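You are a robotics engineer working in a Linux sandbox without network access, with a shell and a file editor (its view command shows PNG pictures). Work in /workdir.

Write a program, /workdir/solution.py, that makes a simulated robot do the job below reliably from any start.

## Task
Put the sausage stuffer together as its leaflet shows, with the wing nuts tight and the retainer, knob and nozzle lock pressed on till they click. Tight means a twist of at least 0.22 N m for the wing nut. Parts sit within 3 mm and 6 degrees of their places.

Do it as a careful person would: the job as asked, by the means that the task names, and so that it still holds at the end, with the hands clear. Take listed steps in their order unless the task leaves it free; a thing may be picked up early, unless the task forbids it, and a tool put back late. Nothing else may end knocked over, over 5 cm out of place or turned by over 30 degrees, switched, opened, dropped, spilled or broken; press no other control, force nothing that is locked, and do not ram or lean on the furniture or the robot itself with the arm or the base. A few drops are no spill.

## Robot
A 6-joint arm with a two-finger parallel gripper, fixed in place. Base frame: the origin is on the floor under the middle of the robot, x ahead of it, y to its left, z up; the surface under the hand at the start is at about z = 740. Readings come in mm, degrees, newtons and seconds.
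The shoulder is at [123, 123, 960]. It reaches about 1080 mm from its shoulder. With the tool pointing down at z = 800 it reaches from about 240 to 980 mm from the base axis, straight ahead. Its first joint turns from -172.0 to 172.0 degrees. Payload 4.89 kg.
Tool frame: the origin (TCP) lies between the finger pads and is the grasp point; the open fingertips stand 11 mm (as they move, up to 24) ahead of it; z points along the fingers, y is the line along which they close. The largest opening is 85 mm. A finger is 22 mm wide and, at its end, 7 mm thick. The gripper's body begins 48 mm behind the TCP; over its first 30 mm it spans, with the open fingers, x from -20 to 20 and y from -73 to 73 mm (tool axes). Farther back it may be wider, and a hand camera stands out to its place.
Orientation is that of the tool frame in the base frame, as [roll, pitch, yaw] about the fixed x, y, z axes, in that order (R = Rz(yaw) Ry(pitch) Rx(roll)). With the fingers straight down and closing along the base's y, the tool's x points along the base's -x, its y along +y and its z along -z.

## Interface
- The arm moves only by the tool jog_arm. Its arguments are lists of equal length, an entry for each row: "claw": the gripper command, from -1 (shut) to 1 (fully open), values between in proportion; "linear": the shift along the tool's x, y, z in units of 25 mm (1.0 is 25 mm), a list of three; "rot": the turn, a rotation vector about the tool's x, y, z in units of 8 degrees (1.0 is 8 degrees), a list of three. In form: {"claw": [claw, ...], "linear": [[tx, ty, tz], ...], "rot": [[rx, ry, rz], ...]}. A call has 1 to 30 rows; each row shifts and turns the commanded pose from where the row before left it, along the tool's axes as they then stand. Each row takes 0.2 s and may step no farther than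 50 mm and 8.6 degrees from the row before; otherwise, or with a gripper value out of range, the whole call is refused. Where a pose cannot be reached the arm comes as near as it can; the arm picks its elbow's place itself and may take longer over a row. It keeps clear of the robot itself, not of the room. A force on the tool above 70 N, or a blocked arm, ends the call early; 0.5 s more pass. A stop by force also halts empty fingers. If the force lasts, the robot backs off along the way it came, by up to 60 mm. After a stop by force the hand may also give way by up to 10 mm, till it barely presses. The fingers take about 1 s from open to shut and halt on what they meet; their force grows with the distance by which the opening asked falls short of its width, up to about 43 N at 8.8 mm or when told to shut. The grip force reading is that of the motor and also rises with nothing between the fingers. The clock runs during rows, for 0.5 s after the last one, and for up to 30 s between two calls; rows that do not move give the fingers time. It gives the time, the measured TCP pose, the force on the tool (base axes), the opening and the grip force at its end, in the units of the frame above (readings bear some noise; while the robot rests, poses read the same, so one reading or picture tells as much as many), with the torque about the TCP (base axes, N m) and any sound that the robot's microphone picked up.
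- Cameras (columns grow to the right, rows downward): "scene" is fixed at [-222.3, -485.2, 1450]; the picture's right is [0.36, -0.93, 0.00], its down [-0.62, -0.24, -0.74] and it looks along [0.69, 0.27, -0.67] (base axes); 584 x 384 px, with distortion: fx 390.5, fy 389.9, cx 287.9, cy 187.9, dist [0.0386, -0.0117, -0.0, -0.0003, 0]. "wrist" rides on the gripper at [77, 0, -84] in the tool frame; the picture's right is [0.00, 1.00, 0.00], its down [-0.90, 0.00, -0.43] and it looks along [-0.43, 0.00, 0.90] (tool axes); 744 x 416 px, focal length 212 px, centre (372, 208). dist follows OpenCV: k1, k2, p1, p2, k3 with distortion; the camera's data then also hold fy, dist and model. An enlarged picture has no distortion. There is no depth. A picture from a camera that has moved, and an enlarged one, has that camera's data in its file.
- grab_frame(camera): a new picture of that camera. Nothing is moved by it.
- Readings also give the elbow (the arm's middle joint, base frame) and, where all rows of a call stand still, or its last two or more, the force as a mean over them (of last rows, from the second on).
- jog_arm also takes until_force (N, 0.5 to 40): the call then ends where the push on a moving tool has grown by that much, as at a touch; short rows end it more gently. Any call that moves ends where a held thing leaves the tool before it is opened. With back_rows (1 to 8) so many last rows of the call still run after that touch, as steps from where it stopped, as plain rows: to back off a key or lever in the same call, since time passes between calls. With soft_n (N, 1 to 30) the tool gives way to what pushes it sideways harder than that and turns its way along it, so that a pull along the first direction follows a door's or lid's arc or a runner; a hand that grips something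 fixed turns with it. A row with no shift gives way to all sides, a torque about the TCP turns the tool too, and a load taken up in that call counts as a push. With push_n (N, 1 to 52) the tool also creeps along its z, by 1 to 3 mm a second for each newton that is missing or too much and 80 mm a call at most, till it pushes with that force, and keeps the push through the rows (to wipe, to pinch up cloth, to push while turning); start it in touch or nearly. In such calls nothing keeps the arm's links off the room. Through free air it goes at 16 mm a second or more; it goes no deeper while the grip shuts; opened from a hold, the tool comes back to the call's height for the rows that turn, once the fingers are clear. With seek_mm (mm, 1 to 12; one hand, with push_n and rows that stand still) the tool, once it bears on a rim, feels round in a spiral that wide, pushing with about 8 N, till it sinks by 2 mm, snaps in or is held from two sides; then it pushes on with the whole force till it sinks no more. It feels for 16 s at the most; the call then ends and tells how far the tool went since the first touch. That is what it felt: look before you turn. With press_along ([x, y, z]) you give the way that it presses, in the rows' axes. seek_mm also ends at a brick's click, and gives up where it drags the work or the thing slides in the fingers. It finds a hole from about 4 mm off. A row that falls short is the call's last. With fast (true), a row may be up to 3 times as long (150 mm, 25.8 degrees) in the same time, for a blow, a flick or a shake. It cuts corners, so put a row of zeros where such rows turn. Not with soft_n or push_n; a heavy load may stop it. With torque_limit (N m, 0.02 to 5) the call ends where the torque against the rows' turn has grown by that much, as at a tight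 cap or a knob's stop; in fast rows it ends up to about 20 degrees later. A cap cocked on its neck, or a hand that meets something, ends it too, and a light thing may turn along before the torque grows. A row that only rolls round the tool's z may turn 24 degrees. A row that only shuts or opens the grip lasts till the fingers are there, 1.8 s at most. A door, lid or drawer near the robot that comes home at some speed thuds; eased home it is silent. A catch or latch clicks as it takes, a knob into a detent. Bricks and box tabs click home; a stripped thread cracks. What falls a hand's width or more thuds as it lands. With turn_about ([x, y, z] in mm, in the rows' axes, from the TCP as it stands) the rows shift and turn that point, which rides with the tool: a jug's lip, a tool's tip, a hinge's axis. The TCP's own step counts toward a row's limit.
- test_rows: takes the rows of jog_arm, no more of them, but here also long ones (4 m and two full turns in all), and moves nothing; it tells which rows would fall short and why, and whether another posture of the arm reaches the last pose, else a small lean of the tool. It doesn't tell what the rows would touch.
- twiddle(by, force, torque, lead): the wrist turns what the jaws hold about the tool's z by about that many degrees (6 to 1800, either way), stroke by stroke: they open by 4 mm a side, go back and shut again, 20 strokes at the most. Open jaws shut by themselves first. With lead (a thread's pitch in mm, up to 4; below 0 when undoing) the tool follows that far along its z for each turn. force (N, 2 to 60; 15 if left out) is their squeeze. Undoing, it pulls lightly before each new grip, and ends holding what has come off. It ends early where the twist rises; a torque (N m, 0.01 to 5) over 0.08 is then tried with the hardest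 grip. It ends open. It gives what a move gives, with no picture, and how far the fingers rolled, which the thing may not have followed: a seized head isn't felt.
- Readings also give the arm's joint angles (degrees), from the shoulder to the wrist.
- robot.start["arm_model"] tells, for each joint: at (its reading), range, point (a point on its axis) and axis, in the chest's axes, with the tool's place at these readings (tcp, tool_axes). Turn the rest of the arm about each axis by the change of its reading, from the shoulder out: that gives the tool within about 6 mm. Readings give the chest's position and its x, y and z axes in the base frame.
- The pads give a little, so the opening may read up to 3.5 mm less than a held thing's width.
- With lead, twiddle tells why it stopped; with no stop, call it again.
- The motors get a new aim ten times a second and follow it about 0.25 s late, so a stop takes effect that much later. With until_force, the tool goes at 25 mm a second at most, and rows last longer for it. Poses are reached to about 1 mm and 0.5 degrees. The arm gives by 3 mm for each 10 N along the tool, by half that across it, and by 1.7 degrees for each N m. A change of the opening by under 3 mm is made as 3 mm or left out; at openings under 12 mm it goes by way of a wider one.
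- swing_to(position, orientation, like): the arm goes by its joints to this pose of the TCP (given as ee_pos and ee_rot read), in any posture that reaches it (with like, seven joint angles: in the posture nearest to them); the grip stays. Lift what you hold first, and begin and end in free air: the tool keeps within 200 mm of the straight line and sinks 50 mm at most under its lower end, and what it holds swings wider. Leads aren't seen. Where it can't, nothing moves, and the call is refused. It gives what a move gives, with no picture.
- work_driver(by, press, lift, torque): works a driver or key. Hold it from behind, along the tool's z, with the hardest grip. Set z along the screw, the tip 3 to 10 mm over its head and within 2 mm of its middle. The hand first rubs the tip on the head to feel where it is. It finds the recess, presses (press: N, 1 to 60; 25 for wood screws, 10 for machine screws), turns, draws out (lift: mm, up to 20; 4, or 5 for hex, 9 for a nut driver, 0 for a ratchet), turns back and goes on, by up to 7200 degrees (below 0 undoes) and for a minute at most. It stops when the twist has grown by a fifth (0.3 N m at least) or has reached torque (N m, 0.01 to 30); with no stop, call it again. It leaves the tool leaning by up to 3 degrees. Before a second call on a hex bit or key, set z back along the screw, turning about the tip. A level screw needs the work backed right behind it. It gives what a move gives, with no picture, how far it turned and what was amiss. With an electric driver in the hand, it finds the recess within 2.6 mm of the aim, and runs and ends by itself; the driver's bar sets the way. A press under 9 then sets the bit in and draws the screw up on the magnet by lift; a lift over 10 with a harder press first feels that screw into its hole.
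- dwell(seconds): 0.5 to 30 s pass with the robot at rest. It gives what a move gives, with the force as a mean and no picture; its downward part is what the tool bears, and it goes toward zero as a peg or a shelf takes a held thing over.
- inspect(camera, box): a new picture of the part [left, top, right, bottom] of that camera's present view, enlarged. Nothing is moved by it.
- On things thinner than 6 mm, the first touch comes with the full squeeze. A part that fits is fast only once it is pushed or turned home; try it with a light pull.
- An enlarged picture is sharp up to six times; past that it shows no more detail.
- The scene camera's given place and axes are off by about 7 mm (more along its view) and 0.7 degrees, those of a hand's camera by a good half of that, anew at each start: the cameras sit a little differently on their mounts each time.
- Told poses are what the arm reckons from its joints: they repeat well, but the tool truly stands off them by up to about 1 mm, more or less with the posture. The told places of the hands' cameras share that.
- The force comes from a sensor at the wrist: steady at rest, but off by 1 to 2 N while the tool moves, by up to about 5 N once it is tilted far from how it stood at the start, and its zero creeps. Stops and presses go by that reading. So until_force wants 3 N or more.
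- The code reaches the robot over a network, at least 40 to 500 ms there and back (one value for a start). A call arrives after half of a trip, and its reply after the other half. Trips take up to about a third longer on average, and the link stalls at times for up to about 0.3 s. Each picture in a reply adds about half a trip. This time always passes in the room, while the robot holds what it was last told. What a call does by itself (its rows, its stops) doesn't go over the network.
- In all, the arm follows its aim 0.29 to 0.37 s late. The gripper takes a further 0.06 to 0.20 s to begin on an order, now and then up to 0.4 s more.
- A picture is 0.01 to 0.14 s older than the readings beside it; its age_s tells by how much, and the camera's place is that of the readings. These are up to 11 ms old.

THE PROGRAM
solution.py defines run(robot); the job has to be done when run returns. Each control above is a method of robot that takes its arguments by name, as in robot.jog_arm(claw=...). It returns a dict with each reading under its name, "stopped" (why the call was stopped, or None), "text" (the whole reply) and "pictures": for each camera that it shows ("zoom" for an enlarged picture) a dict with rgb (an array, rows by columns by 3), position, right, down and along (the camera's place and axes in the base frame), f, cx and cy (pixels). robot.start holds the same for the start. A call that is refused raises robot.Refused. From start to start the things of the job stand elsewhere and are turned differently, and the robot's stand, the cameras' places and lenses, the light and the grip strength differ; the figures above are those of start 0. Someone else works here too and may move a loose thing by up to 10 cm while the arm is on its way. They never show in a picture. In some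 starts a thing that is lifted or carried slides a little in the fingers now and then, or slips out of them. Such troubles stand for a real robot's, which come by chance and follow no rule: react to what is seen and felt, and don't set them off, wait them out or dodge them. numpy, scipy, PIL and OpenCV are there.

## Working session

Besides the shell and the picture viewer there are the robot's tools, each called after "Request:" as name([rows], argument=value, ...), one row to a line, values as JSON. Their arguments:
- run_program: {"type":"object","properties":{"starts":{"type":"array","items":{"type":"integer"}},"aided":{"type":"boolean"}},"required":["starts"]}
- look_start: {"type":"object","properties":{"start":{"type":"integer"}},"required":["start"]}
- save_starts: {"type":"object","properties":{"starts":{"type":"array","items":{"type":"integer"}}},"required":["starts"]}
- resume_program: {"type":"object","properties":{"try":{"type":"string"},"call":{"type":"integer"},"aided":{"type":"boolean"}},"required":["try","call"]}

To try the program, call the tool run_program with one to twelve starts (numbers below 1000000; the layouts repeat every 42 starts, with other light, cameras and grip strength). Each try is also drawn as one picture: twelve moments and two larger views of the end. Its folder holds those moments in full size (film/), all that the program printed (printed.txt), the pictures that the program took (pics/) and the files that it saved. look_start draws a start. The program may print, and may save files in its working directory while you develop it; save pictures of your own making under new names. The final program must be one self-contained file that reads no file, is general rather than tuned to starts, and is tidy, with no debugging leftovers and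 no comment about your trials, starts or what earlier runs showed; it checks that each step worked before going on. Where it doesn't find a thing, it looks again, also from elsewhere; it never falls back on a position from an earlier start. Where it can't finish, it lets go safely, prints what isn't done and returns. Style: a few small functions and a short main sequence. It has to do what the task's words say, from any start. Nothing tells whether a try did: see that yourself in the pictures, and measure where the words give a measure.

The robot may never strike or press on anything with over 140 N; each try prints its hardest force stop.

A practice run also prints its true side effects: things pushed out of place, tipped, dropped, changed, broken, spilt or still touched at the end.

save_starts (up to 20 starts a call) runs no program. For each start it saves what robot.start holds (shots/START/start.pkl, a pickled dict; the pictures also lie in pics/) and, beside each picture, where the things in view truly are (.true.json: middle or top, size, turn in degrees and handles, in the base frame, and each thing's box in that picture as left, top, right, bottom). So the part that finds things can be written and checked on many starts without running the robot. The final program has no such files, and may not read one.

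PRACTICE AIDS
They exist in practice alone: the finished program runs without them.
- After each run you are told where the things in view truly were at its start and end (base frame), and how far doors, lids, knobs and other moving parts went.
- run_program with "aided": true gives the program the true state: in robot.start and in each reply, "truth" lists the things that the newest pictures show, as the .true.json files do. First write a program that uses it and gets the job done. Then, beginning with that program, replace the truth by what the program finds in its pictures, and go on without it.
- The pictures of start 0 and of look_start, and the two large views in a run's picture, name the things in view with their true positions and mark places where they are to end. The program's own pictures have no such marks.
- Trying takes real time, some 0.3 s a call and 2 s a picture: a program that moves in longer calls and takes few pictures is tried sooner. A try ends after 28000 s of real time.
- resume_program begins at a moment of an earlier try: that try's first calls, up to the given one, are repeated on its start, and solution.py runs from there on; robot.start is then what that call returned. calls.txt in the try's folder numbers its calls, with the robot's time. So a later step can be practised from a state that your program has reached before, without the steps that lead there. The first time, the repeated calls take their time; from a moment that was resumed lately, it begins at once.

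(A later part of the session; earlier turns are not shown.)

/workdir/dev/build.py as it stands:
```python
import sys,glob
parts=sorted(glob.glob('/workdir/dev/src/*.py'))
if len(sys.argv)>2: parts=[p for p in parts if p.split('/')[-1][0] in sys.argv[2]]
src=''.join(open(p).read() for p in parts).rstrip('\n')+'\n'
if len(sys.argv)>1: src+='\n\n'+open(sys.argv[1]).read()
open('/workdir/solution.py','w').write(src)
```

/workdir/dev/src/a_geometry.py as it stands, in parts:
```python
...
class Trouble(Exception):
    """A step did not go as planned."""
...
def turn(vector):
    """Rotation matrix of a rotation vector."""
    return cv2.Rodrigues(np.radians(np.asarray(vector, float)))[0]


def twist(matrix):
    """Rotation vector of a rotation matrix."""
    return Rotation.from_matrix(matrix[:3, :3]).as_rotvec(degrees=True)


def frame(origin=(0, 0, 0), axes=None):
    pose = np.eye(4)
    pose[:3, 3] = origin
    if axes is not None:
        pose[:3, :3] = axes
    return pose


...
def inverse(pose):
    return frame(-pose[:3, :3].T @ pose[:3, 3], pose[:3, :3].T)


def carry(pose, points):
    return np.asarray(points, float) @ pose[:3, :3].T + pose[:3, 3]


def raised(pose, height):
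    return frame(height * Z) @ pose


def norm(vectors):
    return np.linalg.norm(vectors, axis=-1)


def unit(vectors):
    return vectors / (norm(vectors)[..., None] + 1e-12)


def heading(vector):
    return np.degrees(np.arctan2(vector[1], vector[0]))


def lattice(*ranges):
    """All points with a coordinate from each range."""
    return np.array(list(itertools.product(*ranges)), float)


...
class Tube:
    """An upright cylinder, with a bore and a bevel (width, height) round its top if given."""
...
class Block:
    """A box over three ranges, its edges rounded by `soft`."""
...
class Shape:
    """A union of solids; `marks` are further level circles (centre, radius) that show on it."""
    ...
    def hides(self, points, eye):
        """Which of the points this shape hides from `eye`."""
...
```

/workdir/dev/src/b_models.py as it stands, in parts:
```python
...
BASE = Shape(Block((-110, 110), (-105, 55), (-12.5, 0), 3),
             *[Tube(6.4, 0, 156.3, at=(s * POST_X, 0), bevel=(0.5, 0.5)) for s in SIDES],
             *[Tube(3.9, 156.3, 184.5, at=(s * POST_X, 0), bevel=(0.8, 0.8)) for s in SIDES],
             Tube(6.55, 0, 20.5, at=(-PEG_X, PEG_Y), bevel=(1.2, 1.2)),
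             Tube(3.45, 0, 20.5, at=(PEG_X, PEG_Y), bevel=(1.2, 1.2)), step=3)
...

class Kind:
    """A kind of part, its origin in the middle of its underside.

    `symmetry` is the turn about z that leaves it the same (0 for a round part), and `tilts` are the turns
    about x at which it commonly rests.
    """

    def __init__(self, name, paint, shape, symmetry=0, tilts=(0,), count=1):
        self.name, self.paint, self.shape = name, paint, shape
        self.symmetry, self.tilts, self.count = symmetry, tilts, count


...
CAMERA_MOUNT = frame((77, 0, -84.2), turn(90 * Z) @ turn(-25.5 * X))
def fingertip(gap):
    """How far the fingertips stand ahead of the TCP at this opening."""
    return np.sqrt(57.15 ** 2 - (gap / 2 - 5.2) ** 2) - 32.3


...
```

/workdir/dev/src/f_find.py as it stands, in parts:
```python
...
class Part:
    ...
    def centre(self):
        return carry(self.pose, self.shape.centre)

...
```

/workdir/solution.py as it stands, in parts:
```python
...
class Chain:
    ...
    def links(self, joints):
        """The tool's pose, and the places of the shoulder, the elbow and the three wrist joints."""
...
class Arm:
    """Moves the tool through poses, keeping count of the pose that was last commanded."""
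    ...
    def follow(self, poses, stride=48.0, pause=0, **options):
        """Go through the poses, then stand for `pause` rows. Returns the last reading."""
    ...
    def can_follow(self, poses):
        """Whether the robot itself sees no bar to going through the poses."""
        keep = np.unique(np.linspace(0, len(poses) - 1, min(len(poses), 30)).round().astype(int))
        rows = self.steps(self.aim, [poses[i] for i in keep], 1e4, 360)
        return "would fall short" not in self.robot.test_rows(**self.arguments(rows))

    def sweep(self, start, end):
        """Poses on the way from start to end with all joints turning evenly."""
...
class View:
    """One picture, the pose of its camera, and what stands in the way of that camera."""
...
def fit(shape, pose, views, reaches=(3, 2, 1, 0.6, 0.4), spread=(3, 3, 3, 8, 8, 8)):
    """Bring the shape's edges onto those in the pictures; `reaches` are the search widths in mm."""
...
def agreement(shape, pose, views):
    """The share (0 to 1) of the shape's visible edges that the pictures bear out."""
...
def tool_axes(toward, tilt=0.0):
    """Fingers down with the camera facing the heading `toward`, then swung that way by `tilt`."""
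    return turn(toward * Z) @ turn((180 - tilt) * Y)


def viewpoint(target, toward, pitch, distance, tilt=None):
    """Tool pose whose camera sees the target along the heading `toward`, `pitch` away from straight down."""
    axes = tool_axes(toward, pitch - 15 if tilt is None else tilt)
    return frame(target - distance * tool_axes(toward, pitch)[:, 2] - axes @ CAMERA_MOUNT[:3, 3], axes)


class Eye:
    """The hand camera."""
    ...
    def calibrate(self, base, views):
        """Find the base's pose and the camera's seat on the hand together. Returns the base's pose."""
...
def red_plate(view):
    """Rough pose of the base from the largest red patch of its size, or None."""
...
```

View /workdir/dev/m.png

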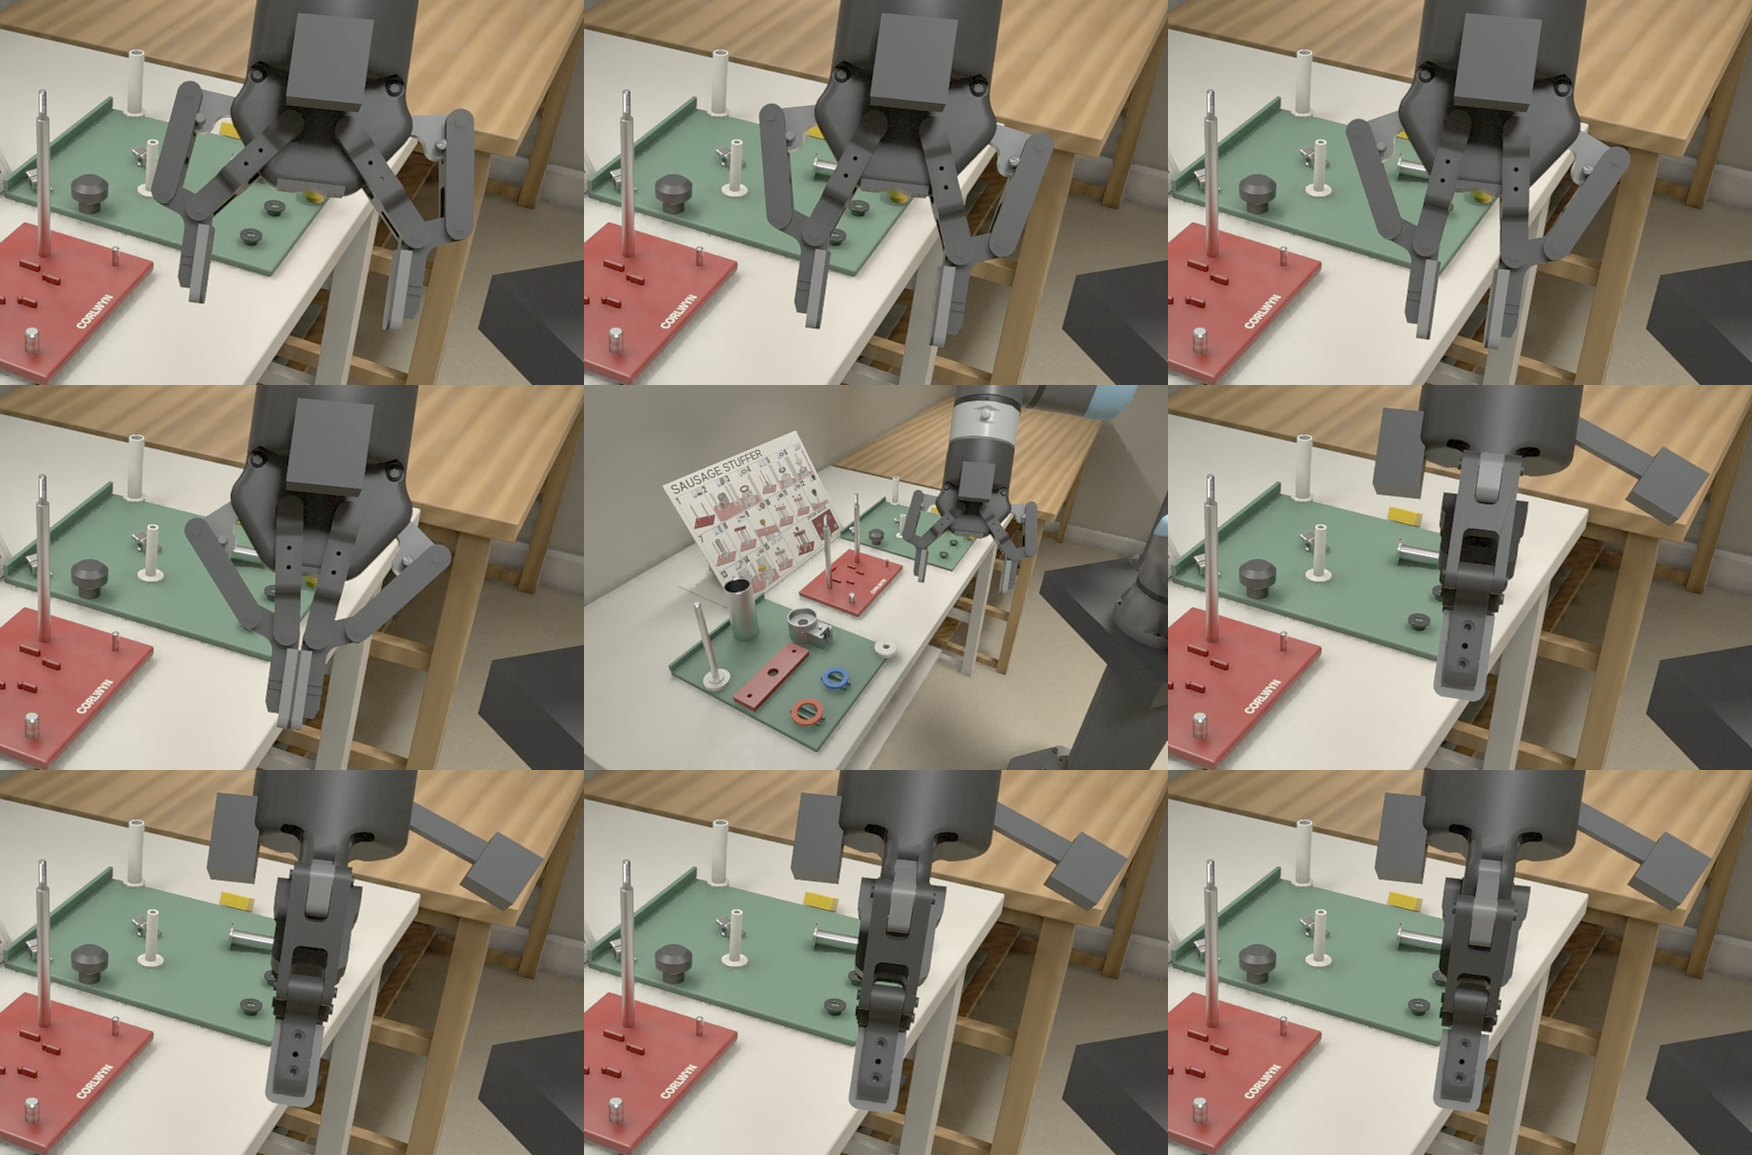

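```bash
cd /workdir/dev; python - <<'EOF'
p='/workdir/dev/src/b_models.py';s=open(p).read()
s=s.replace('''

class Kind:''','''RAILS = Shape(*[Block((x - 9.5, x + 9.5), (-146, -84), (0, 8)) for x in (-86, 0)], step=50)
STANDS = Shape(*[Tube(8, 0, 8, at=(x, -126)) for x in (-91, -21)], Block((69, 101), (-112, -103), (0, 13)), step=50)
TABLE = Shape(Block((-900, 900), (-265, 600), (-60, 0)), step=1000)
LEAFLET = Shape(Block((-225, 225), (-10, 20), (-10, 305)), step=500)
LEAFLET_POSE = frame((0, 128, -15), turn(-25 * X))


class Kind:''')
s=s.rstrip('\n')+'''


def balls(xs, ys, zs, radius):
    centres = lattice(xs, ys, zs)
    return np.c_[centres, np.full(len(centres), radius)]


@functools.cache
def hand_balls(gap):
    """Balls (centre, radius) that fill the hand at this opening, with some room to spare round its body."""
    tip, inner = fingertip(gap), gap / 2
    knuckle, joint = np.array([inner + 7.5, tip - 43.5]), np.array([inner + 25.5, tip - 50.5])
    bars = np.vstack([np.linspace(knuckle, (13, -88), 4), np.linspace(joint, (55 + gap / 12, -65 - 0.28 * gap), 4)])
    half = np.vstack([
        balls((-7.5, -2.5, 2.5, 7.5), [inner + 3.5], tip - np.linspace(3.5, 34, 6), 3.5),
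        balls((-7, 0, 7), (inner + 1, inner + 6), [tip - 1], 1),
        balls((-3.5, 3.5), [inner + 9.5], tip - np.linspace(10.5, 34, 4), 4.5),
        *[balls((-11, 0, 11), [y], [z], 9.5) for y, z in bars],
        balls((-10, 10), [7], [-57], 12), balls([0], [20], [-80], 26), balls([-45], [7], (-92, -105, -118), 15),
        balls([82], [8], (-99, -104), 20), balls([52], [0], [-119], 14), balls([0], [0], range(-125, -240, -25), 42)])
    return np.vstack([half, half * [1, -1, 1, 1]])

'''
open(p,'w').write(s)
EOF
cat > src/g_world.py <<'EOF'


# ---------------------------------------------------------------- keeping clear

class World:
    """What is known to stand on the table."""

    def __init__(self):
        self.fixtures, self.parts = [], []

    def things(self, ignore=()):
        return self.fixtures + [(part.shape, part.pose) for part in self.parts if part not in ignore]

    def room(self, poses, spheres, ignore=(), limit=15.0):
        """For each pose, the least distance (up to `limit`) between the things and balls that ride with it."""
        poses = np.asarray(poses)
        centres = spheres[:, :3] @ poses[:, :3, :3].transpose(0, 2, 1) + poses[:, None, :3, 3]
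        return self.gaps(centres, spheres[:, 3], ignore, limit).min(1)

    def gaps(self, centres, radii, ignore=(), limit=15.0):
        gaps, radii = np.full(centres.shape[:-1], limit), np.broadcast_to(radii, centres.shape[:-1])
        for shape, pose in self.things(ignore):
            offsets = centres - carry(pose, shape.centre)
            near = np.einsum("...i,...i", offsets, offsets) < (shape.reach + radii + limit) ** 2
            if near.any():
                gaps[near] = np.minimum(gaps[near], shape.distance(carry(inverse(pose), centres[near])) - radii[near])
        return gaps

    def hidden(self, points, eye, ignore=()):
        """Which of the points the things hide from the eye."""
        return np.any([shape.hides(carry(inverse(pose), points), carry(inverse(pose), eye))
                       for shape, pose in self.things(ignore)], axis=0)


class Pilot:
    """Takes the hand from place to place without touching anything."""

    def __init__(self, arm, world):
        self.arm, self.chain, self.world = arm, arm.chain, world

    def posture(self, pose):
        """Joint angles for the pose if they are well inside their ranges and keep the wrist clear, else None."""
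        joints = self.chain.joints(pose)
        if joints is None or joints[2] < 14 or not 25 < joints[4] < 155:
            return None
        if (joints < self.chain.limits[:, 0] + 4).any() or (joints > self.chain.limits[:, 1] - 4).any():
            return None
        places = self.chain.links(joints)[1][1:]
        centres = np.vstack([np.linspace(a, b, 5) for a, b in zip(places, places[1:])])
        return joints if self.world.gaps(centres, 62).min() > 10 else None

    def within_reach(self, pose):
        """The pose, drawn towards the robot as far as it takes to reach it."""
        inward = unit((self.chain.root - pose[:3, 3]) * [1, 1, 0])
        for distance in range(0, 400, 10):
            joints = self.chain.joints(frame(distance * inward) @ pose)
            if joints is not None and joints[2] > 12:
                return frame(distance * inward) @ pose
        raise Trouble("a place is out of reach")

    def route(self, start, end, spheres, ignore=()):
        """The lowest clear way from start to end: up, across and down. None if there is none."""
        need = min(12.0, *self.world.room([start, end], spheres, ignore)) - 1
        for level in min(start[2, 3], end[2, 3]) + np.arange(0, 400, 30):
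            a, b = (self.within_reach(raised(pose, max(0, level - pose[2, 3]))) for pose in (start, end))
            path = [a, *self.arm.sweep(a, b), end]
            if self.world.room(tween([start, *path], 8), spheres, ignore).min() >= need:
                return path
        return None

    def travel(self, end, held=None):
        """Go to the pose and come to rest there. Returns whether there was a way."""
        spheres = hand_balls(round(self.arm.gap))
        if held:
            points = carry(inverse(self.arm.pose) @ held.pose, held.shape.skin[::5])
            spheres = np.vstack([spheres, np.c_[points, np.full(len(points), 1)]])
        path = self.route(self.arm.aim, end, spheres, [held])
        if path is None or not self.arm.can_follow(path):
            return False
        if self.arm.follow(path, pause=3)["stopped"]:
            raise Trouble(f"the arm was stopped on its way: {self.arm.reading['stopped']}")
        return True
EOF
python - <<'EOF'
p='/workdir/dev/src/a_geometry.py';s=open(p).read()
s=s.replace('''def lattice(''','''def tween(poses, step):
    """The poses with others between them, no more than `step` mm or half as many degrees apart."""
    dense = [poses[0]]
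    for a, b in zip(poses, poses[1:]):
        shift, rotation = b[:3, 3] - a[:3, 3], twist(inverse(a) @ b)
        shares = np.linspace(0, 1, int(max(norm(shift), 2 * norm(rotation)) / step) + 2)[1:]
        dense += [frame(a[:3, 3] + share * shift, a[:3, :3] @ turn(share * rotation)) for share in shares]
    return dense


def lattice(''')
open(p,'w').write(s)
EOF
cat > x_survey2.py <<'EOF'
import pickle, time
def run(robot):
    arm = Arm(robot); eye = Eye(arm); log = []; world = World(); pilot = Pilot(arm, world)
    def shoot(t, r, tag):
        v = eye.shoot(t, r); log.append((tag, dict(rgb=v.rgb, f=v.f, cx=v.centre[0]+.5, cy=v.centre[1]+.5, position=v.pose[:3,3], right=(v.tool@CAMERA_MOUNT)[:3,0], down=(v.tool@CAMERA_MOUNT)[:3,1], along=(v.tool@CAMERA_MOUNT)[:3,2]), v.tool, arm.gap)); return v
    def go(p):
        ok = pilot.travel(pilot.within_reach(p))
        if not ok: print('cannot', p[:3,3].round())
        return ok
    base = [b for b in (red_plate(View(robot.start['pictures'][c])) for c in ('wrist','scene')) if b is not None][0]
    world.fixtures = [(BASE, base), (LEAFLET, base@LEAFLET_POSE), (TABLE, raised(base, -16))]
    arm.follow([raised(arm.pose, 1100-arm.pose[2,3])])
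    back = heading(base[:3,1])
    go(viewpoint(carry(base,(0,-25,0)), back, 12, 410))
    v = shoot(carry(base,(0,-25,20)), 130, 'first'); base = red_plate(v)
    base = fit(BASE, base, [v], (10,6,3,2), (20,20,2,.02,.02,10)); back = heading(base[:3,1])
    views = [v]; mid = carry(base,(0,-25,70))
    for yaw,pitch,dist,tilt in [(80,45,400,30),(80,5,340,0),(0,60,330,35),(0,10,280,-20),(-80,5,340,0),(-80,45,400,30)]:
        if go(viewpoint(mid, back+yaw, pitch, dist, tilt)): views.append(shoot(mid,135,'cal'))
    base = eye.calibrate(base, views)
    print('base', base[:3,3].round(2), np.round([agreement(BASE,base,[v]) for v in views],2))
    for s in (1,-1):
        c = np.array([s*325,-65,0])
        for dx,dy in ((-s*130,-150),(-s*130,90),(s*130,90),(s*130,-150)):
            for shrink in (1,.6,.2):
                ax = tool_axes(back, np.degrees(np.arctan2(-dy*shrink,350))-10)
                if go(frame(carry(base, c+[dx*shrink,dy*shrink,350])-ax@CAMERA_MOUNT[:3,3], ax)):
                    print((carry(inverse(base), carry(arm.pose,CAMERA_MOUNT[:3,3]))-c).round(), end=' ')
                    for x in (-95,95):
                        for y in (-115,0,115): shoot(carry(base,c+[x,y,10]),90,'survey%d'%s)
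                    break
    print(arm.reading['time'])
    pickle.dump(dict(log=log, base=base, mount=eye.mount), open('log.pkl','wb'))
EOF
python build.py x_survey2.py; python -c "
exec(open('/workdir/solution.py').read());print(len(hand_balls(40)))"
```

```text
152
```

Request:
run_program(starts=[0,1,2,3,4,5,6,7,8,9], aided=true)

```text
start 0: the program ran to its end; ended at 70 s after 86 calls; force stops 0; side effects: none; picture: runs/008_start0/film.png
truly, at the start (base frame, mm): outlet cup middle [748.0, -74.0, 774.0], turned -136.0 degrees; gasket middle [785.0, 117.0, 760.0], turned -136.0 degrees; plunger middle [827.0, -154.0, 839.0], turned -136.0 degrees; piston seal middle [724.0, 58.0, 761.0], turned -136.0 degrees; barrel middle [885.0, -28.0, 810.0], turned -135.0 degrees; cross head middle [838.0, 32.0, 756.0], turned 37.0 degrees; guide bush middle [363.0, -566.0, 760.0], turned -63.0 degrees; washer middle [367.0, -282.0, 759.0], turned -137.0 degrees; washer middle [316.0, -330.0, 759.0], turned -137.0 degrees; steel nozzle middle [168.0, -470.0, 752.0], turned 50.0 degrees; wide nozzle middle [445.0, -457.0, 792.0], turned 70.0 degrees; thin nozzle middle [396.0, -359.0, 782.0], turned -142.0 degrees; retainer disc middle [679.0, 14.0, 755.0], turned -120.0 degrees; wing nut middle [553.0, -442.0, 758.0], turned -94.0 degrees; wing nut middle [363.0, -425.0, 758.0], turned 49.0 degrees; palm knob middle [493.0, -496.0, 768.0], turned 31.0 degrees
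truly, at the end (base frame, mm): outlet cup middle [748.0, -74.0, 774.0], turned -136.0 degrees; gasket middle [785.0, 117.0, 760.0], turned -136.0 degrees; plunger middle [827.0, -154.0, 839.0], turned -136.0 degrees; piston seal middle [724.0, 58.0, 761.0], turned -136.0 degrees; barrel middle [885.0, -28.0, 810.0], turned -135.0 degrees; cross head middle [838.0, 32.0, 756.0], turned 37.0 degrees; guide bush middle [363.0, -566.0, 760.0], turned -63.0 degrees; washer middle [367.0, -282.0, 759.0], turned -137.0 degrees; washer middle [316.0, -330.0, 759.0], turned -137.0 degrees; steel nozzle middle [168.0, -470.0, 752.0], turned 50.0 degrees; wide nozzle middle [445.0, -457.0, 792.0], turned 70.0 degrees; thin nozzle middle [396.0, -359.0, 782.0], turned -142.0 degrees; retainer disc middle [679.0, 14.0, 755.0], turned -120.0 degrees; wing nut middle [553.0, -442.0, 758.0], turned -94.0 degrees; wing nut middle [363.0, -425.0, 758.0], turned 49.0 degrees; palm knob middle [493.0, -496.0, 768.0], turned 31.0 degrees
base [ 628.46 -275.22  755.31] [0.89 0.88 0.88 0.91 0.89 0.87 0.83]
[-130. -150.  350.] [-129.   89.  350.] [130.  90. 349.] [ 130. -150.  350.] [ 130. -150.  351.] [130.  90. 350.] [-24. -16. 350.] [-130. -150.  350.] 69.0

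start 1: the program ran to its end; ended at 82 s after 86 calls; force stops 0; side effects: none; picture: runs/008_start1/film.png
truly, at the start (base frame, mm): outlet cup middle [707.0, -191.0, 774.0], turned -135.0 degrees; gasket middle [742.0, 1.0, 760.0], turned -135.0 degrees; plunger middle [887.0, -117.0, 839.0], turned -110.0 degrees; piston seal middle [682.0, -59.0, 761.0], turned -135.0 degrees; barrel middle [829.0, -235.0, 810.0], turned -24.0 degrees; cross head middle [788.0, -102.0, 756.0], turned -135.0 degrees; guide bush middle [221.0, -465.0, 760.0], turned -64.0 degrees; washer middle [328.0, -399.0, 759.0], turned -135.0 degrees; washer middle [279.0, -448.0, 759.0], turned -135.0 degrees; steel nozzle middle [264.0, -523.0, 761.0], turned -123.0 degrees; wide nozzle middle [351.0, -730.0, 792.0], turned -41.0 degrees; thin nozzle middle [397.0, -529.0, 782.0], turned 9.0 degrees; retainer disc middle [570.0, -113.0, 755.0], turned 75.0 degrees; wing nut middle [521.0, -572.0, 758.0], turned -73.0 degrees; wing nut middle [381.0, -595.0, 758.0], turned -58.0 degrees; palm knob middle [476.0, -511.0, 768.0], turned -177.0 degrees
truly, at the end (base frame, mm): outlet cup middle [707.0, -191.0, 774.0], turned -135.0 degrees; gasket middle [742.0, 1.0, 760.0], turned -135.0 degrees; plunger middle [887.0, -117.0, 839.0], turned -110.0 degrees; piston seal middle [682.0, -59.0, 761.0], turned -135.0 degrees; barrel middle [829.0, -235.0, 810.0], turned -24.0 degrees; cross head middle [788.0, -102.0, 756.0], turned -135.0 degrees; guide bush middle [221.0, -465.0, 760.0], turned -64.0 degrees; washer middle [328.0, -399.0, 759.0], turned -135.0 degrees; washer middle [279.0, -448.0, 759.0], turned -135.0 degrees; steel nozzle middle [264.0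, -523.0, 761.0], turned -123.0 degrees; wide nozzle middle [351.0, -730.0, 792.0], turned -41.0 degrees; thin nozzle middle [397.0, -529.0, 782.0], turned 9.0 degrees; retainer disc middle [570.0, -113.0, 755.0], turned 75.0 degrees; wing nut middle [521.0, -572.0, 758.0], turned -73.0 degrees; wing nut middle [381.0, -595.0, 758.0], turned -58.0 degrees; palm knob middle [476.0, -511.0, 768.0], turned -177.0 degrees
base [ 593.53 -380.6   754.72] [0.88 0.83 0.86 0.9  0.86 0.87 0.85]
[-130. -150.  349.] [-131.   90.  350.] [121.  72. 350.] [ 130. -150.  349.] [ 131. -150.  350.] [135.  81. 350.] [-48. -12. 349.] [-129. -150.  350.] 80.4

start 2: the program ran to its end; ended at 73 s after 86 calls; force stops 0; side effects: none; picture: runs/008_start2/film.png
truly, at the start (base frame, mm): outlet cup middle [597.0, -137.0, 774.0], turned -135.0 degrees; gasket middle [631.0, 55.0, 760.0], turned -135.0 degrees; plunger middle [824.0, -101.0, 839.0], turned 52.0 degrees; piston seal middle [571.0, -6.0, 761.0], turned -135.0 degrees; barrel middle [693.0, -214.0, 810.0], turned -80.0 degrees; cross head middle [744.0, -15.0, 756.0], turned -126.0 degrees; guide bush middle [95.0, -419.0, 753.0], turned -126.0 degrees; washer middle [222.0, -363.0, 759.0], turned -135.0 degrees; washer middle [173.0, -413.0, 759.0], turned -135.0 degrees; steel nozzle middle [150.0, -521.0, 761.0], turned 77.0 degrees; wide nozzle middle [221.0, -647.0, 792.0], turned 179.0 degrees; thin nozzle middle [371.0, -479.0, 782.0], turned -78.0 degrees; retainer disc middle [513.0, -64.0, 755.0], turned -135.0 degrees; wing nut middle [225.0, -419.0, 758.0], turned -154.0 degrees; wing nut middle [281.0, -677.0, 758.0], turned 62.0 degrees; palm knob middle [324.0, -437.0, 768.0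], turned -135.0 degrees
truly, at the end (base frame, mm): outlet cup middle [597.0, -137.0, 774.0], turned -135.0 degrees; gasket middle [631.0, 55.0, 760.0], turned -135.0 degrees; plunger middle [824.0, -101.0, 839.0], turned 52.0 degrees; piston seal middle [571.0, -6.0, 761.0], turned -135.0 degrees; barrel middle [693.0, -214.0, 810.0], turned -80.0 degrees; cross head middle [744.0, -15.0, 756.0], turned -126.0 degrees; guide bush middle [95.0, -419.0, 753.0], turned -126.0 degrees; washer middle [222.0, -363.0, 759.0], turned -135.0 degrees; washer middle [173.0, -413.0, 759.0], turned -135.0 degrees; steel nozzle middle [150.0, -521.0, 761.0], turned 77.0 degrees; wide nozzle middle [221.0, -647.0, 792.0], turned 179.0 degrees; thin nozzle middle [371.0, -479.0, 782.0], turned -78.0 degrees; retainer disc middle [513.0, -64.0, 755.0], turned -135.0 degrees; wing nut middle [225.0, -419.0, 758.0], turned -154.0 degrees; wing nut middle [281.0, -677.0, 758.0], turned 62.0 degrees; palm knob middle [324.0, -437.0, 768.0], turned -135.0 degrees
base [ 487.54 -346.52  755.17] [0.88 0.84 0.86 0.85 0.83 0.83 0.84]
[-130. -150.  350.] [-130.   90.  349.] [130.  89. 350.] [ 130. -150.  349.] [ 131. -149.  350.] [131.  89. 350.] [-117.   75.  349.] [-129. -150.  349.] 71.6

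start 3: the program ran to its end; ended at 66 s after 86 calls; force stops 0; side effects: none; picture: runs/008_start3/film.png
truly, at the start (base frame, mm): outlet cup middle [811.0, -73.0, 774.0], turned -132.0 degrees; gasket middle [835.0, 120.0, 760.0], turned -132.0 degrees; plunger middle [894.0, -148.0, 839.0], turned -132.0 degrees; piston seal middle [779.0, 57.0, 761.0], turned -132.0 degrees; barrel middle [979.0, -29.0, 810.0], turned 10.0 degrees; cross head middle [887.0, 20.0, 756.0], turned -132.0 degrees; guide bush middle [455.0, -553.0, 760.0], turned -160.0 degrees; washer middle [434.0, -293.0, 759.0], turned -135.0 degrees; washer middle [385.0, -342.0, 759.0], turned -135.0 degrees; steel nozzle middle [346.0, -390.0, 761.0], turned -100.0 degrees; wide nozzle middle [415.0, -668.0, 752.0], turned 132.0 degrees; thin nozzle middle [589.0, -459.0, 782.0], turned -130.0 degrees; retainer disc middle [714.0, 24.0, 755.0], turned 5.0 degrees; wing nut middle [531.0, -315.0, 748.0], turned 158.0 degrees; wing nut middle [241.0, -435.0, 750.0], turned 143.0 degrees; palm knob middle [544.0, -402.0, 768.0], turned -135.0 degrees
truly, at the end (base frame, mm): outlet cup middle [811.0, -73.0, 774.0], turned -132.0 degrees; gasket middle [835.0, 120.0, 760.0], turned -132.0 degrees; plunger middle [894.0, -148.0, 839.0], turned -132.0 degrees; piston seal middle [779.0, 57.0, 761.0], turned -132.0 degrees; barrel middle [979.0, -29.0, 810.0], turned 10.0 degrees; cross head middle [887.0, 20.0, 756.0], turned -132.0 degrees; guide bush middle [455.0, -553.0, 760.0], turned -160.0 degrees; steel nozzle middle [346.0, -390.0, 761.0], turned -100.0 degrees; wide nozzle middle [415.0, -668.0, 752.0], turned 132.0 degrees; thin nozzle middle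 [589.0, -459.0, 782.0], turned -130.0 degrees; retainer disc middle [714.0, 24.0, 755.0], turned 5.0 degrees; wing nut middle [531.0, -315.0, 748.0], turned 158.0 degrees; wing nut middle [241.0, -435.0, 750.0], turned 143.0 degrees; palm knob middle [544.0, -402.0, 768.0], turned -135.0 degrees; nozzle lock middle [351.0, -531.0, 755.0], turned -66.0 degrees; barrel board middle [864.0, -20.0, 753.0], turned -132.0 degrees
base [ 698.92 -275.57  755.09] [0.91 0.82 0.88 0.91 0.9  0.88 0.88]
[-131. -149.  350.] [-130.   90.  349.] [131.  90. 349.] [ 130. -150.  350.] [ 129. -150.  350.] [168.  31. 350.] [ 26. -65. 349.] [-131. -150.  350.] 65.7

start 4: the program ran to its end; ended at 78 s after 86 calls; force stops 0; side effects: none; picture: runs/008_start4/film.png
truly, at the start (base frame, mm): outlet cup middle [707.0, -120.0, 774.0], turned -135.0 degrees; gasket middle [742.0, 71.0, 760.0], turned -135.0 degrees; plunger middle [786.0, -199.0, 839.0], turned -135.0 degrees; piston seal middle [682.0, 11.0, 761.0], turned -135.0 degrees; barrel middle [908.0, -74.0, 810.0], turned -137.0 degrees; cross head middle [824.0, -93.0, 756.0], turned 134.0 degrees; guide bush middle [363.0, -578.0, 760.0], turned -73.0 degrees; washer middle [322.0, -313.0, 759.0], turned -134.0 degrees; washer middle [273.0, -363.0, 759.0], turned -134.0 degrees; steel nozzle middle [169.0, -450.0, 760.0], turned -35.0 degrees; wide nozzle middle [298.0, -675.0, 752.0], turned -58.0 degrees; thin nozzle middle [395.0, -384.0, 782.0], turned -57.0 degrees; retainer disc middle [594.0, 7.0, 752.0], turned 152.0 degrees; wing nut middle [424.0, -451.0, 758.0], turned 108.0 degrees; wing nut middle [232.0, -553.0, 748.0], turned -159.0 degrees; palm knob middle [507.0, -462.0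, 768.0], turned 81.0 degrees
truly, at the end (base frame, mm): outlet cup middle [707.0, -120.0, 774.0], turned -135.0 degrees; gasket middle [742.0, 71.0, 760.0], turned -135.0 degrees; plunger middle [786.0, -199.0, 839.0], turned -135.0 degrees; piston seal middle [682.0, 11.0, 761.0], turned -135.0 degrees; barrel middle [908.0, -74.0, 810.0], turned -137.0 degrees; cross head middle [824.0, -93.0, 756.0], turned 134.0 degrees; guide bush middle [363.0, -578.0, 760.0], turned -73.0 degrees; wide nozzle middle [298.0, -675.0, 752.0], turned -58.0 degrees; retainer disc middle [594.0, 7.0, 752.0], turned 152.0 degrees; wing nut middle [424.0, -451.0, 758.0], turned 108.0 degrees; wing nut middle [232.0, -553.0, 748.0], turned -159.0 degrees; palm knob middle [507.0, -462.0, 768.0], turned 81.0 degrees; barrel board middle [763.0, -70.0, 753.0], turned -135.0 degrees
base [ 594.55 -309.24  755.73] [0.91 0.86 0.87 0.93 0.88 0.86 0.86]
[-130. -150.  351.] [-130.   90.  350.] [130.  90. 350.] [ 130. -150.  351.] [ 130. -151.  350.] [130.  90. 350.] [-48.   2. 350.] [-130. -151.  350.] 76.1

start 5: the program ran to its end; ended at 80 s after 86 calls; force stops 0; side effects: none; picture: runs/008_start5/film.png
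truly, at the start (base frame, mm): outlet cup middle [857.0, -162.0, 774.0], turned -137.0 degrees; gasket middle [899.0, 28.0, 760.0], turned -137.0 degrees; plunger middle [910.0, -224.0, 839.0], turned 46.0 degrees; piston seal middle [837.0, -29.0, 761.0], turned -137.0 degrees; barrel middle [999.0, -138.0, 810.0], turned -77.0 degrees; cross head middle [978.0, -17.0, 756.0], turned 51.0 degrees; guide bush middle [585.0, -637.0, 760.0], turned 169.0 degrees; washer middle [469.0, -399.0, 759.0], turned -135.0 degrees; washer middle [420.0, -448.0, 759.0], turned -135.0 degrees; steel nozzle middle [274.0, -602.0, 752.0], turned -167.0 degrees; wide nozzle middle [512.0, -672.0, 792.0], turned -113.0 degrees; thin nozzle middle [388.0, -707.0, 750.0], turned -52.0 degrees; retainer disc middle [742.0, -68.0, 755.0], turned -74.0 degrees; wing nut middle [652.0, -564.0, 758.0], turned 65.0 degrees; wing nut middle [389.0, -485.0, 758.0], turned 159.0 degrees; palm knob middle [508.0, -450.0, 768.0], turned -13.0 degrees
truly, at the end (base frame, mm): outlet cup middle [857.0, -162.0, 774.0], turned -137.0 degrees; gasket middle [899.0, 28.0, 760.0], turned -137.0 degrees; plunger middle [910.0, -224.0, 839.0], turned 46.0 degrees; piston seal middle [837.0, -29.0, 761.0], turned -137.0 degrees; barrel middle [999.0, -138.0, 810.0], turned -77.0 degrees; cross head middle [978.0, -17.0, 756.0], turned 51.0 degrees; guide bush middle [585.0, -637.0, 760.0], turned 169.0 degrees; washer middle [469.0, -399.0, 759.0], turned -135.0 degrees; washer middle [420.0, -448.0, 759.0], turned -135.0 degrees; steel nozzle middle [274.0, -602.0, 752.0], turned -167.0 degrees; wide nozzle middle [512.0, -672.0, 792.0], turned -113.0 degrees; thin nozzle middle [388.0, -707.0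, 750.0], turned -52.0 degrees; retainer disc middle [742.0, -68.0, 755.0], turned -74.0 degrees; wing nut middle [652.0, -564.0, 758.0], turned 65.0 degrees; wing nut middle [389.0, -485.0, 758.0], turned 159.0 degrees; palm knob middle [508.0, -450.0, 768.0], turned -13.0 degrees
base [ 735.02 -381.57  755.4 ] [0.9  0.86 0.86 0.88 0.87 0.89 0.86]
[-130. -150.  350.] [-129.   40.  350.] [103.   4. 350.] [ 129. -150.  349.] [ 130. -150.  350.] [193. -36. 349.] [  42. -119.  349.] [-123. -157.  350.] 77.8

start 6: the program ran to its end; ended at 72 s after 86 calls; force stops 0; side effects: none; picture: runs/008_start6/film.png
truly, at the start (base frame, mm): outlet cup middle [623.0, -175.0, 774.0], turned -137.0 degrees; gasket middle [664.0, 15.0, 760.0], turned -137.0 degrees; plunger middle [739.0, -230.0, 839.0], turned 36.0 degrees; piston seal middle [602.0, -43.0, 761.0], turned -137.0 degrees; barrel middle [814.0, -89.0, 810.0], turned -161.0 degrees; cross head middle [706.0, -89.0, 756.0], turned -137.0 degrees; guide bush middle [271.0, -720.0, 760.0], turned -60.0 degrees; washer middle [259.0, -382.0, 759.0], turned -138.0 degrees; washer middle [207.0, -429.0, 759.0], turned -138.0 degrees; steel nozzle middle [141.0, -583.0, 758.0], turned -65.0 degrees; wide nozzle middle [324.0, -617.0, 792.0], turned -36.0 degrees; thin nozzle middle [434.0, -552.0, 782.0], turned 43.0 degrees; retainer disc middle [731.0, -151.0, 755.0], turned -39.0 degrees; wing nut middle [346.0, -426.0, 758.0], turned -13.0 degrees; wing nut middle [265.0, -581.0, 758.0], turned -39.0 degrees; palm knob middle [395.0, -487.0, 768.0], turned 45.0 degrees
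truly, at the end (base frame, mm): outlet cup middle [623.0, -175.0, 774.0], turned -137.0 degrees; gasket middle [664.0, 15.0, 760.0], turned -137.0 degrees; plunger middle [739.0, -230.0, 839.0], turned 36.0 degrees; piston seal middle [602.0, -43.0, 761.0], turned -137.0 degrees; barrel middle [814.0, -89.0, 810.0], turned -161.0 degrees; cross head middle [706.0, -89.0, 756.0], turned -137.0 degrees; guide bush middle [271.0, -720.0, 760.0], turned -60.0 degrees; washer middle [259.0, -382.0, 759.0], turned -138.0 degrees; washer middle [207.0, -429.0, 759.0], turned -138.0 degrees; steel nozzle middle [141.0, -583.0, 758.0], turned -65.0 degrees; wide nozzle middle [324.0, -617.0, 792.0], turned -36.0 degrees; thin nozzle middle [434.0, -552.0, 782.0], turned 43.0 degrees; retainer disc middle [731.0, -151.0, 755.0], turned -39.0 degrees; wing nut middle [346.0, -426.0, 758.0], turned -13.0 degrees; wing nut middle [265.0, -581.0, 758.0], turned -39.0 degrees; palm knob middle [395.0, -487.0, 768.0], turned 45.0 degrees
base [ 522.5  -380.22  754.65] [0.88 0.81 0.86 0.87 0.85 0.87 0.83]
[-131. -150.  350.] [-131.   89.  349.] [129.  89. 349.] [ 129. -150.  349.] [ 129. -151.  350.] [129.  89. 349.] [-94.  41. 349.] [-131. -151.  350.] 70.9

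start 7: the program ran to its end; ended at 76 s after 86 calls; force stops 0; side effects: none; picture: runs/008_start7/film.png
truly, at the start (base frame, mm): outlet cup middle [860.0, -99.0, 774.0], turned -133.0 degrees; gasket middle [889.0, 93.0, 760.0], turned -133.0 degrees; plunger middle [942.0, -176.0, 839.0], turned -133.0 degrees; piston seal middle [831.0, 31.0, 761.0], turned -133.0 degrees; barrel middle [989.0, -83.0, 810.0], turned 67.0 degrees; cross head middle [938.0, -8.0, 756.0], turned -133.0 degrees; guide bush middle [580.0, -568.0, 760.0], turned -131.0 degrees; washer middle [469.0, -328.0, 759.0], turned -135.0 degrees; washer middle [420.0, -378.0, 759.0], turned -135.0 degrees; steel nozzle middle [345.0, -525.0, 756.0], turned -26.0 degrees; wide nozzle middle [361.0, -393.0, 792.0], turned 11.0 degrees; thin nozzle middle [610.0, -490.0, 782.0], turned 20.0 degrees; retainer disc middle [775.0, -28.0, 755.0], turned -133.0 degrees; wing nut middle [279.0, -456.0, 750.0], turned 131.0 degrees; wing nut middle [435.0, -448.0, 758.0], turned 48.0 degrees; palm knob middle [508.0, -369.0, 768.0], turned 111.0 degrees
truly, at the end (base frame, mm): outlet cup middle [860.0, -99.0, 774.0], turned -133.0 degrees; gasket middle [889.0, 93.0, 760.0], turned -133.0 degrees; plunger middle [942.0, -176.0, 839.0], turned -133.0 degrees; piston seal middle [831.0, 31.0, 761.0], turned -133.0 degrees; barrel middle [989.0, -83.0, 810.0], turned 67.0 degrees; cross head middle [938.0, -8.0, 756.0], turned -133.0 degrees; guide bush middle [580.0, -568.0, 760.0], turned -131.0 degrees; washer middle [469.0, -328.0, 759.0], turned -135.0 degrees; washer middle [420.0, -378.0, 759.0], turned -135.0 degrees; thin nozzle middle [610.0, -490.0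, 782.0], turned 20.0 degrees; retainer disc middle [775.0, -28.0, 755.0], turned -133.0 degrees; palm knob middle [508.0, -369.0, 768.0], turned 111.0 degrees; nozzle lock middle [544.0, -515.0, 758.0], turned 124.0 degrees; barrel board middle [915.0, -48.0, 753.0], turned -133.0 degrees
base [ 734.29 -311.08  755.58] [0.89 0.85 0.89 0.92 0.87 0.87 0.85]
[-130. -150.  349.] [-129.   80.  350.] [126.  69. 350.] [ 130. -151.  349.] [ 131. -151.  350.] [192. -14. 350.] [  49. -100.  349.] [-114. -164.  350.] 74.7

start 8: the program ran to its end; ended at 67 s after 86 calls; force stops 0; side effects: none; picture: runs/008_start8/film.png
truly, at the start (base frame, mm): outlet cup middle [711.0, -254.0, 774.0], turned -132.0 degrees; gasket middle [736.0, -61.0, 760.0], turned -132.0 degrees; plunger middle [885.0, -164.0, 839.0], turned 64.0 degrees; piston seal middle [679.0, -124.0, 761.0], turned -132.0 degrees; barrel middle [868.0, -271.0, 810.0], turned -39.0 degrees; cross head middle [787.0, -161.0, 756.0], turned -132.0 degrees; guide bush middle [387.0, -656.0, 760.0], turned -158.0 degrees; washer middle [328.0, -470.0, 759.0], turned -135.0 degrees; washer middle [279.0, -519.0, 759.0], turned -135.0 degrees; steel nozzle middle [354.0, -788.0, 761.0], turned 63.0 degrees; wide nozzle middle [184.0, -583.0, 792.0], turned 107.0 degrees; thin nozzle middle [477.0, -687.0, 782.0], turned 102.0 degrees; retainer disc middle [560.0, -202.0, 753.0], turned -123.0 degrees; wing nut middle [428.0, -493.0, 748.0], turned 131.0 degrees; wing nut middle [331.0, -640.0, 758.0], turned -9.0 degrees; palm knob middle [381.0, -558.0, 768.0], turned -136.0 degrees
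truly, at the end (base frame, mm): outlet cup middle [711.0, -254.0, 774.0], turned -132.0 degrees; gasket middle [736.0, -61.0, 760.0], turned -132.0 degrees; plunger middle [885.0, -164.0, 839.0], turned 64.0 degrees; piston seal middle [679.0, -124.0, 761.0], turned -132.0 degrees; barrel middle [868.0, -271.0, 810.0], turned -39.0 degrees; cross head middle [787.0, -161.0, 756.0], turned -132.0 degrees; guide bush middle [387.0, -656.0, 760.0], turned -158.0 degrees; washer middle [328.0, -470.0, 759.0], turned -135.0 degrees; washer middle [279.0, -519.0, 759.0], turned -135.0 degrees; steel nozzle middle [354.0, -788.0, 761.0], turned 63.0 degrees; wide nozzle middle [184.0, -583.0, 792.0], turned 107.0 degrees; thin nozzle middle [477.0, -687.0, 782.0], turned 102.0 degrees; retainer disc middle [560.0, -202.0, 753.0], turned -123.0 degrees; wing nut middle [428.0, -493.0, 748.0], turned 131.0 degrees; wing nut middle [331.0, -640.0, 758.0], turned -9.0 degrees; palm knob middle [381.0, -558.0, 768.0], turned -136.0 degrees
base [ 593.66 -452.43  755.71] [0.9  0.85 0.89 0.89 0.87 0.86 0.87]
[-130. -149.  350.] [-132.   80.  350.] [ 88.  11. 350.] [ 130. -150.  351.] [ 130. -149.  351.] [143.  53. 350.] [-46. -33. 350.] [-130. -150.  351.] 66.8

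start 9: the program ran to its end; ended at 67 s after 86 calls; force stops 0; side effects: none; picture: runs/008_start9/film.png
truly, at the start (base frame, mm): outlet cup middle [934.0, -46.0, 774.0], turned 154.0 degrees; gasket middle [755.0, 88.0, 760.0], turned -135.0 degrees; plunger middle [798.0, -183.0, 839.0], turned -135.0 degrees; piston seal middle [695.0, 29.0, 761.0], turned -135.0 degrees; barrel middle [819.0, -94.0, 810.0], turned 133.0 degrees; cross head middle [801.0, -14.0, 756.0], turned -135.0 degrees; guide bush middle [332.0, -700.0, 750.0], turned 23.0 degrees; washer middle [328.0, -328.0, 759.0], turned -135.0 degrees; washer middle [279.0, -378.0, 759.0], turned -135.0 degrees; steel nozzle middle [223.0, -522.0, 758.0], turned 171.0 degrees; wide nozzle middle [276.0, -581.0, 792.0], turned 175.0 degrees; thin nozzle middle [508.0, -522.0, 782.0], turned -130.0 degrees; retainer disc middle [725.0, -112.0, 755.0], turned 136.0 degrees; wing nut middle [392.0, -350.0, 758.0], turned 32.0 degrees; wing nut middle [411.0, -536.0, 758.0], turned 38.0 degrees; palm knob middle [424.0, -423.0, 768.0], turned 147.0 degrees
truly, at the end (base frame, mm): outlet cup middle [934.0, -46.0, 774.0], turned 154.0 degrees; gasket middle [755.0, 88.0, 760.0], turned -135.0 degrees; plunger middle [798.0, -183.0, 839.0], turned -135.0 degrees; piston seal middle [695.0, 29.0, 761.0], turned -135.0 degrees; barrel middle [819.0, -94.0, 810.0], turned 133.0 degrees; cross head middle [801.0, -14.0, 756.0], turned -135.0 degrees; guide bush middle [332.0, -700.0, 750.0], turned 23.0 degrees; washer middle [328.0, -328.0, 759.0], turned -135.0 degrees; washer middle [279.0, -378.0, 759.0], turned -135.0 degrees; steel nozzle middle [223.0, -522.0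, 758.0], turned 171.0 degrees; wide nozzle middle [276.0, -581.0, 792.0], turned 175.0 degrees; thin nozzle middle [508.0, -522.0, 782.0], turned -130.0 degrees; retainer disc middle [725.0, -112.0, 755.0], turned 136.0 degrees; wing nut middle [392.0, -350.0, 758.0], turned 32.0 degrees; wing nut middle [411.0, -536.0, 758.0], turned 38.0 degrees; palm knob middle [424.0, -423.0, 768.0], turned 147.0 degrees
base [ 594.67 -309.83  755.22] [0.88 0.85 0.86 0.85 0.83 0.84 0.74]
[-131. -150.  350.] [-131.   90.  349.] [130.  90. 350.] [ 130. -150.  350.] [ 130. -150.  349.] [129.  90. 349.] [-48.   2. 349.] [-130. -150.  349.] 66.6
```

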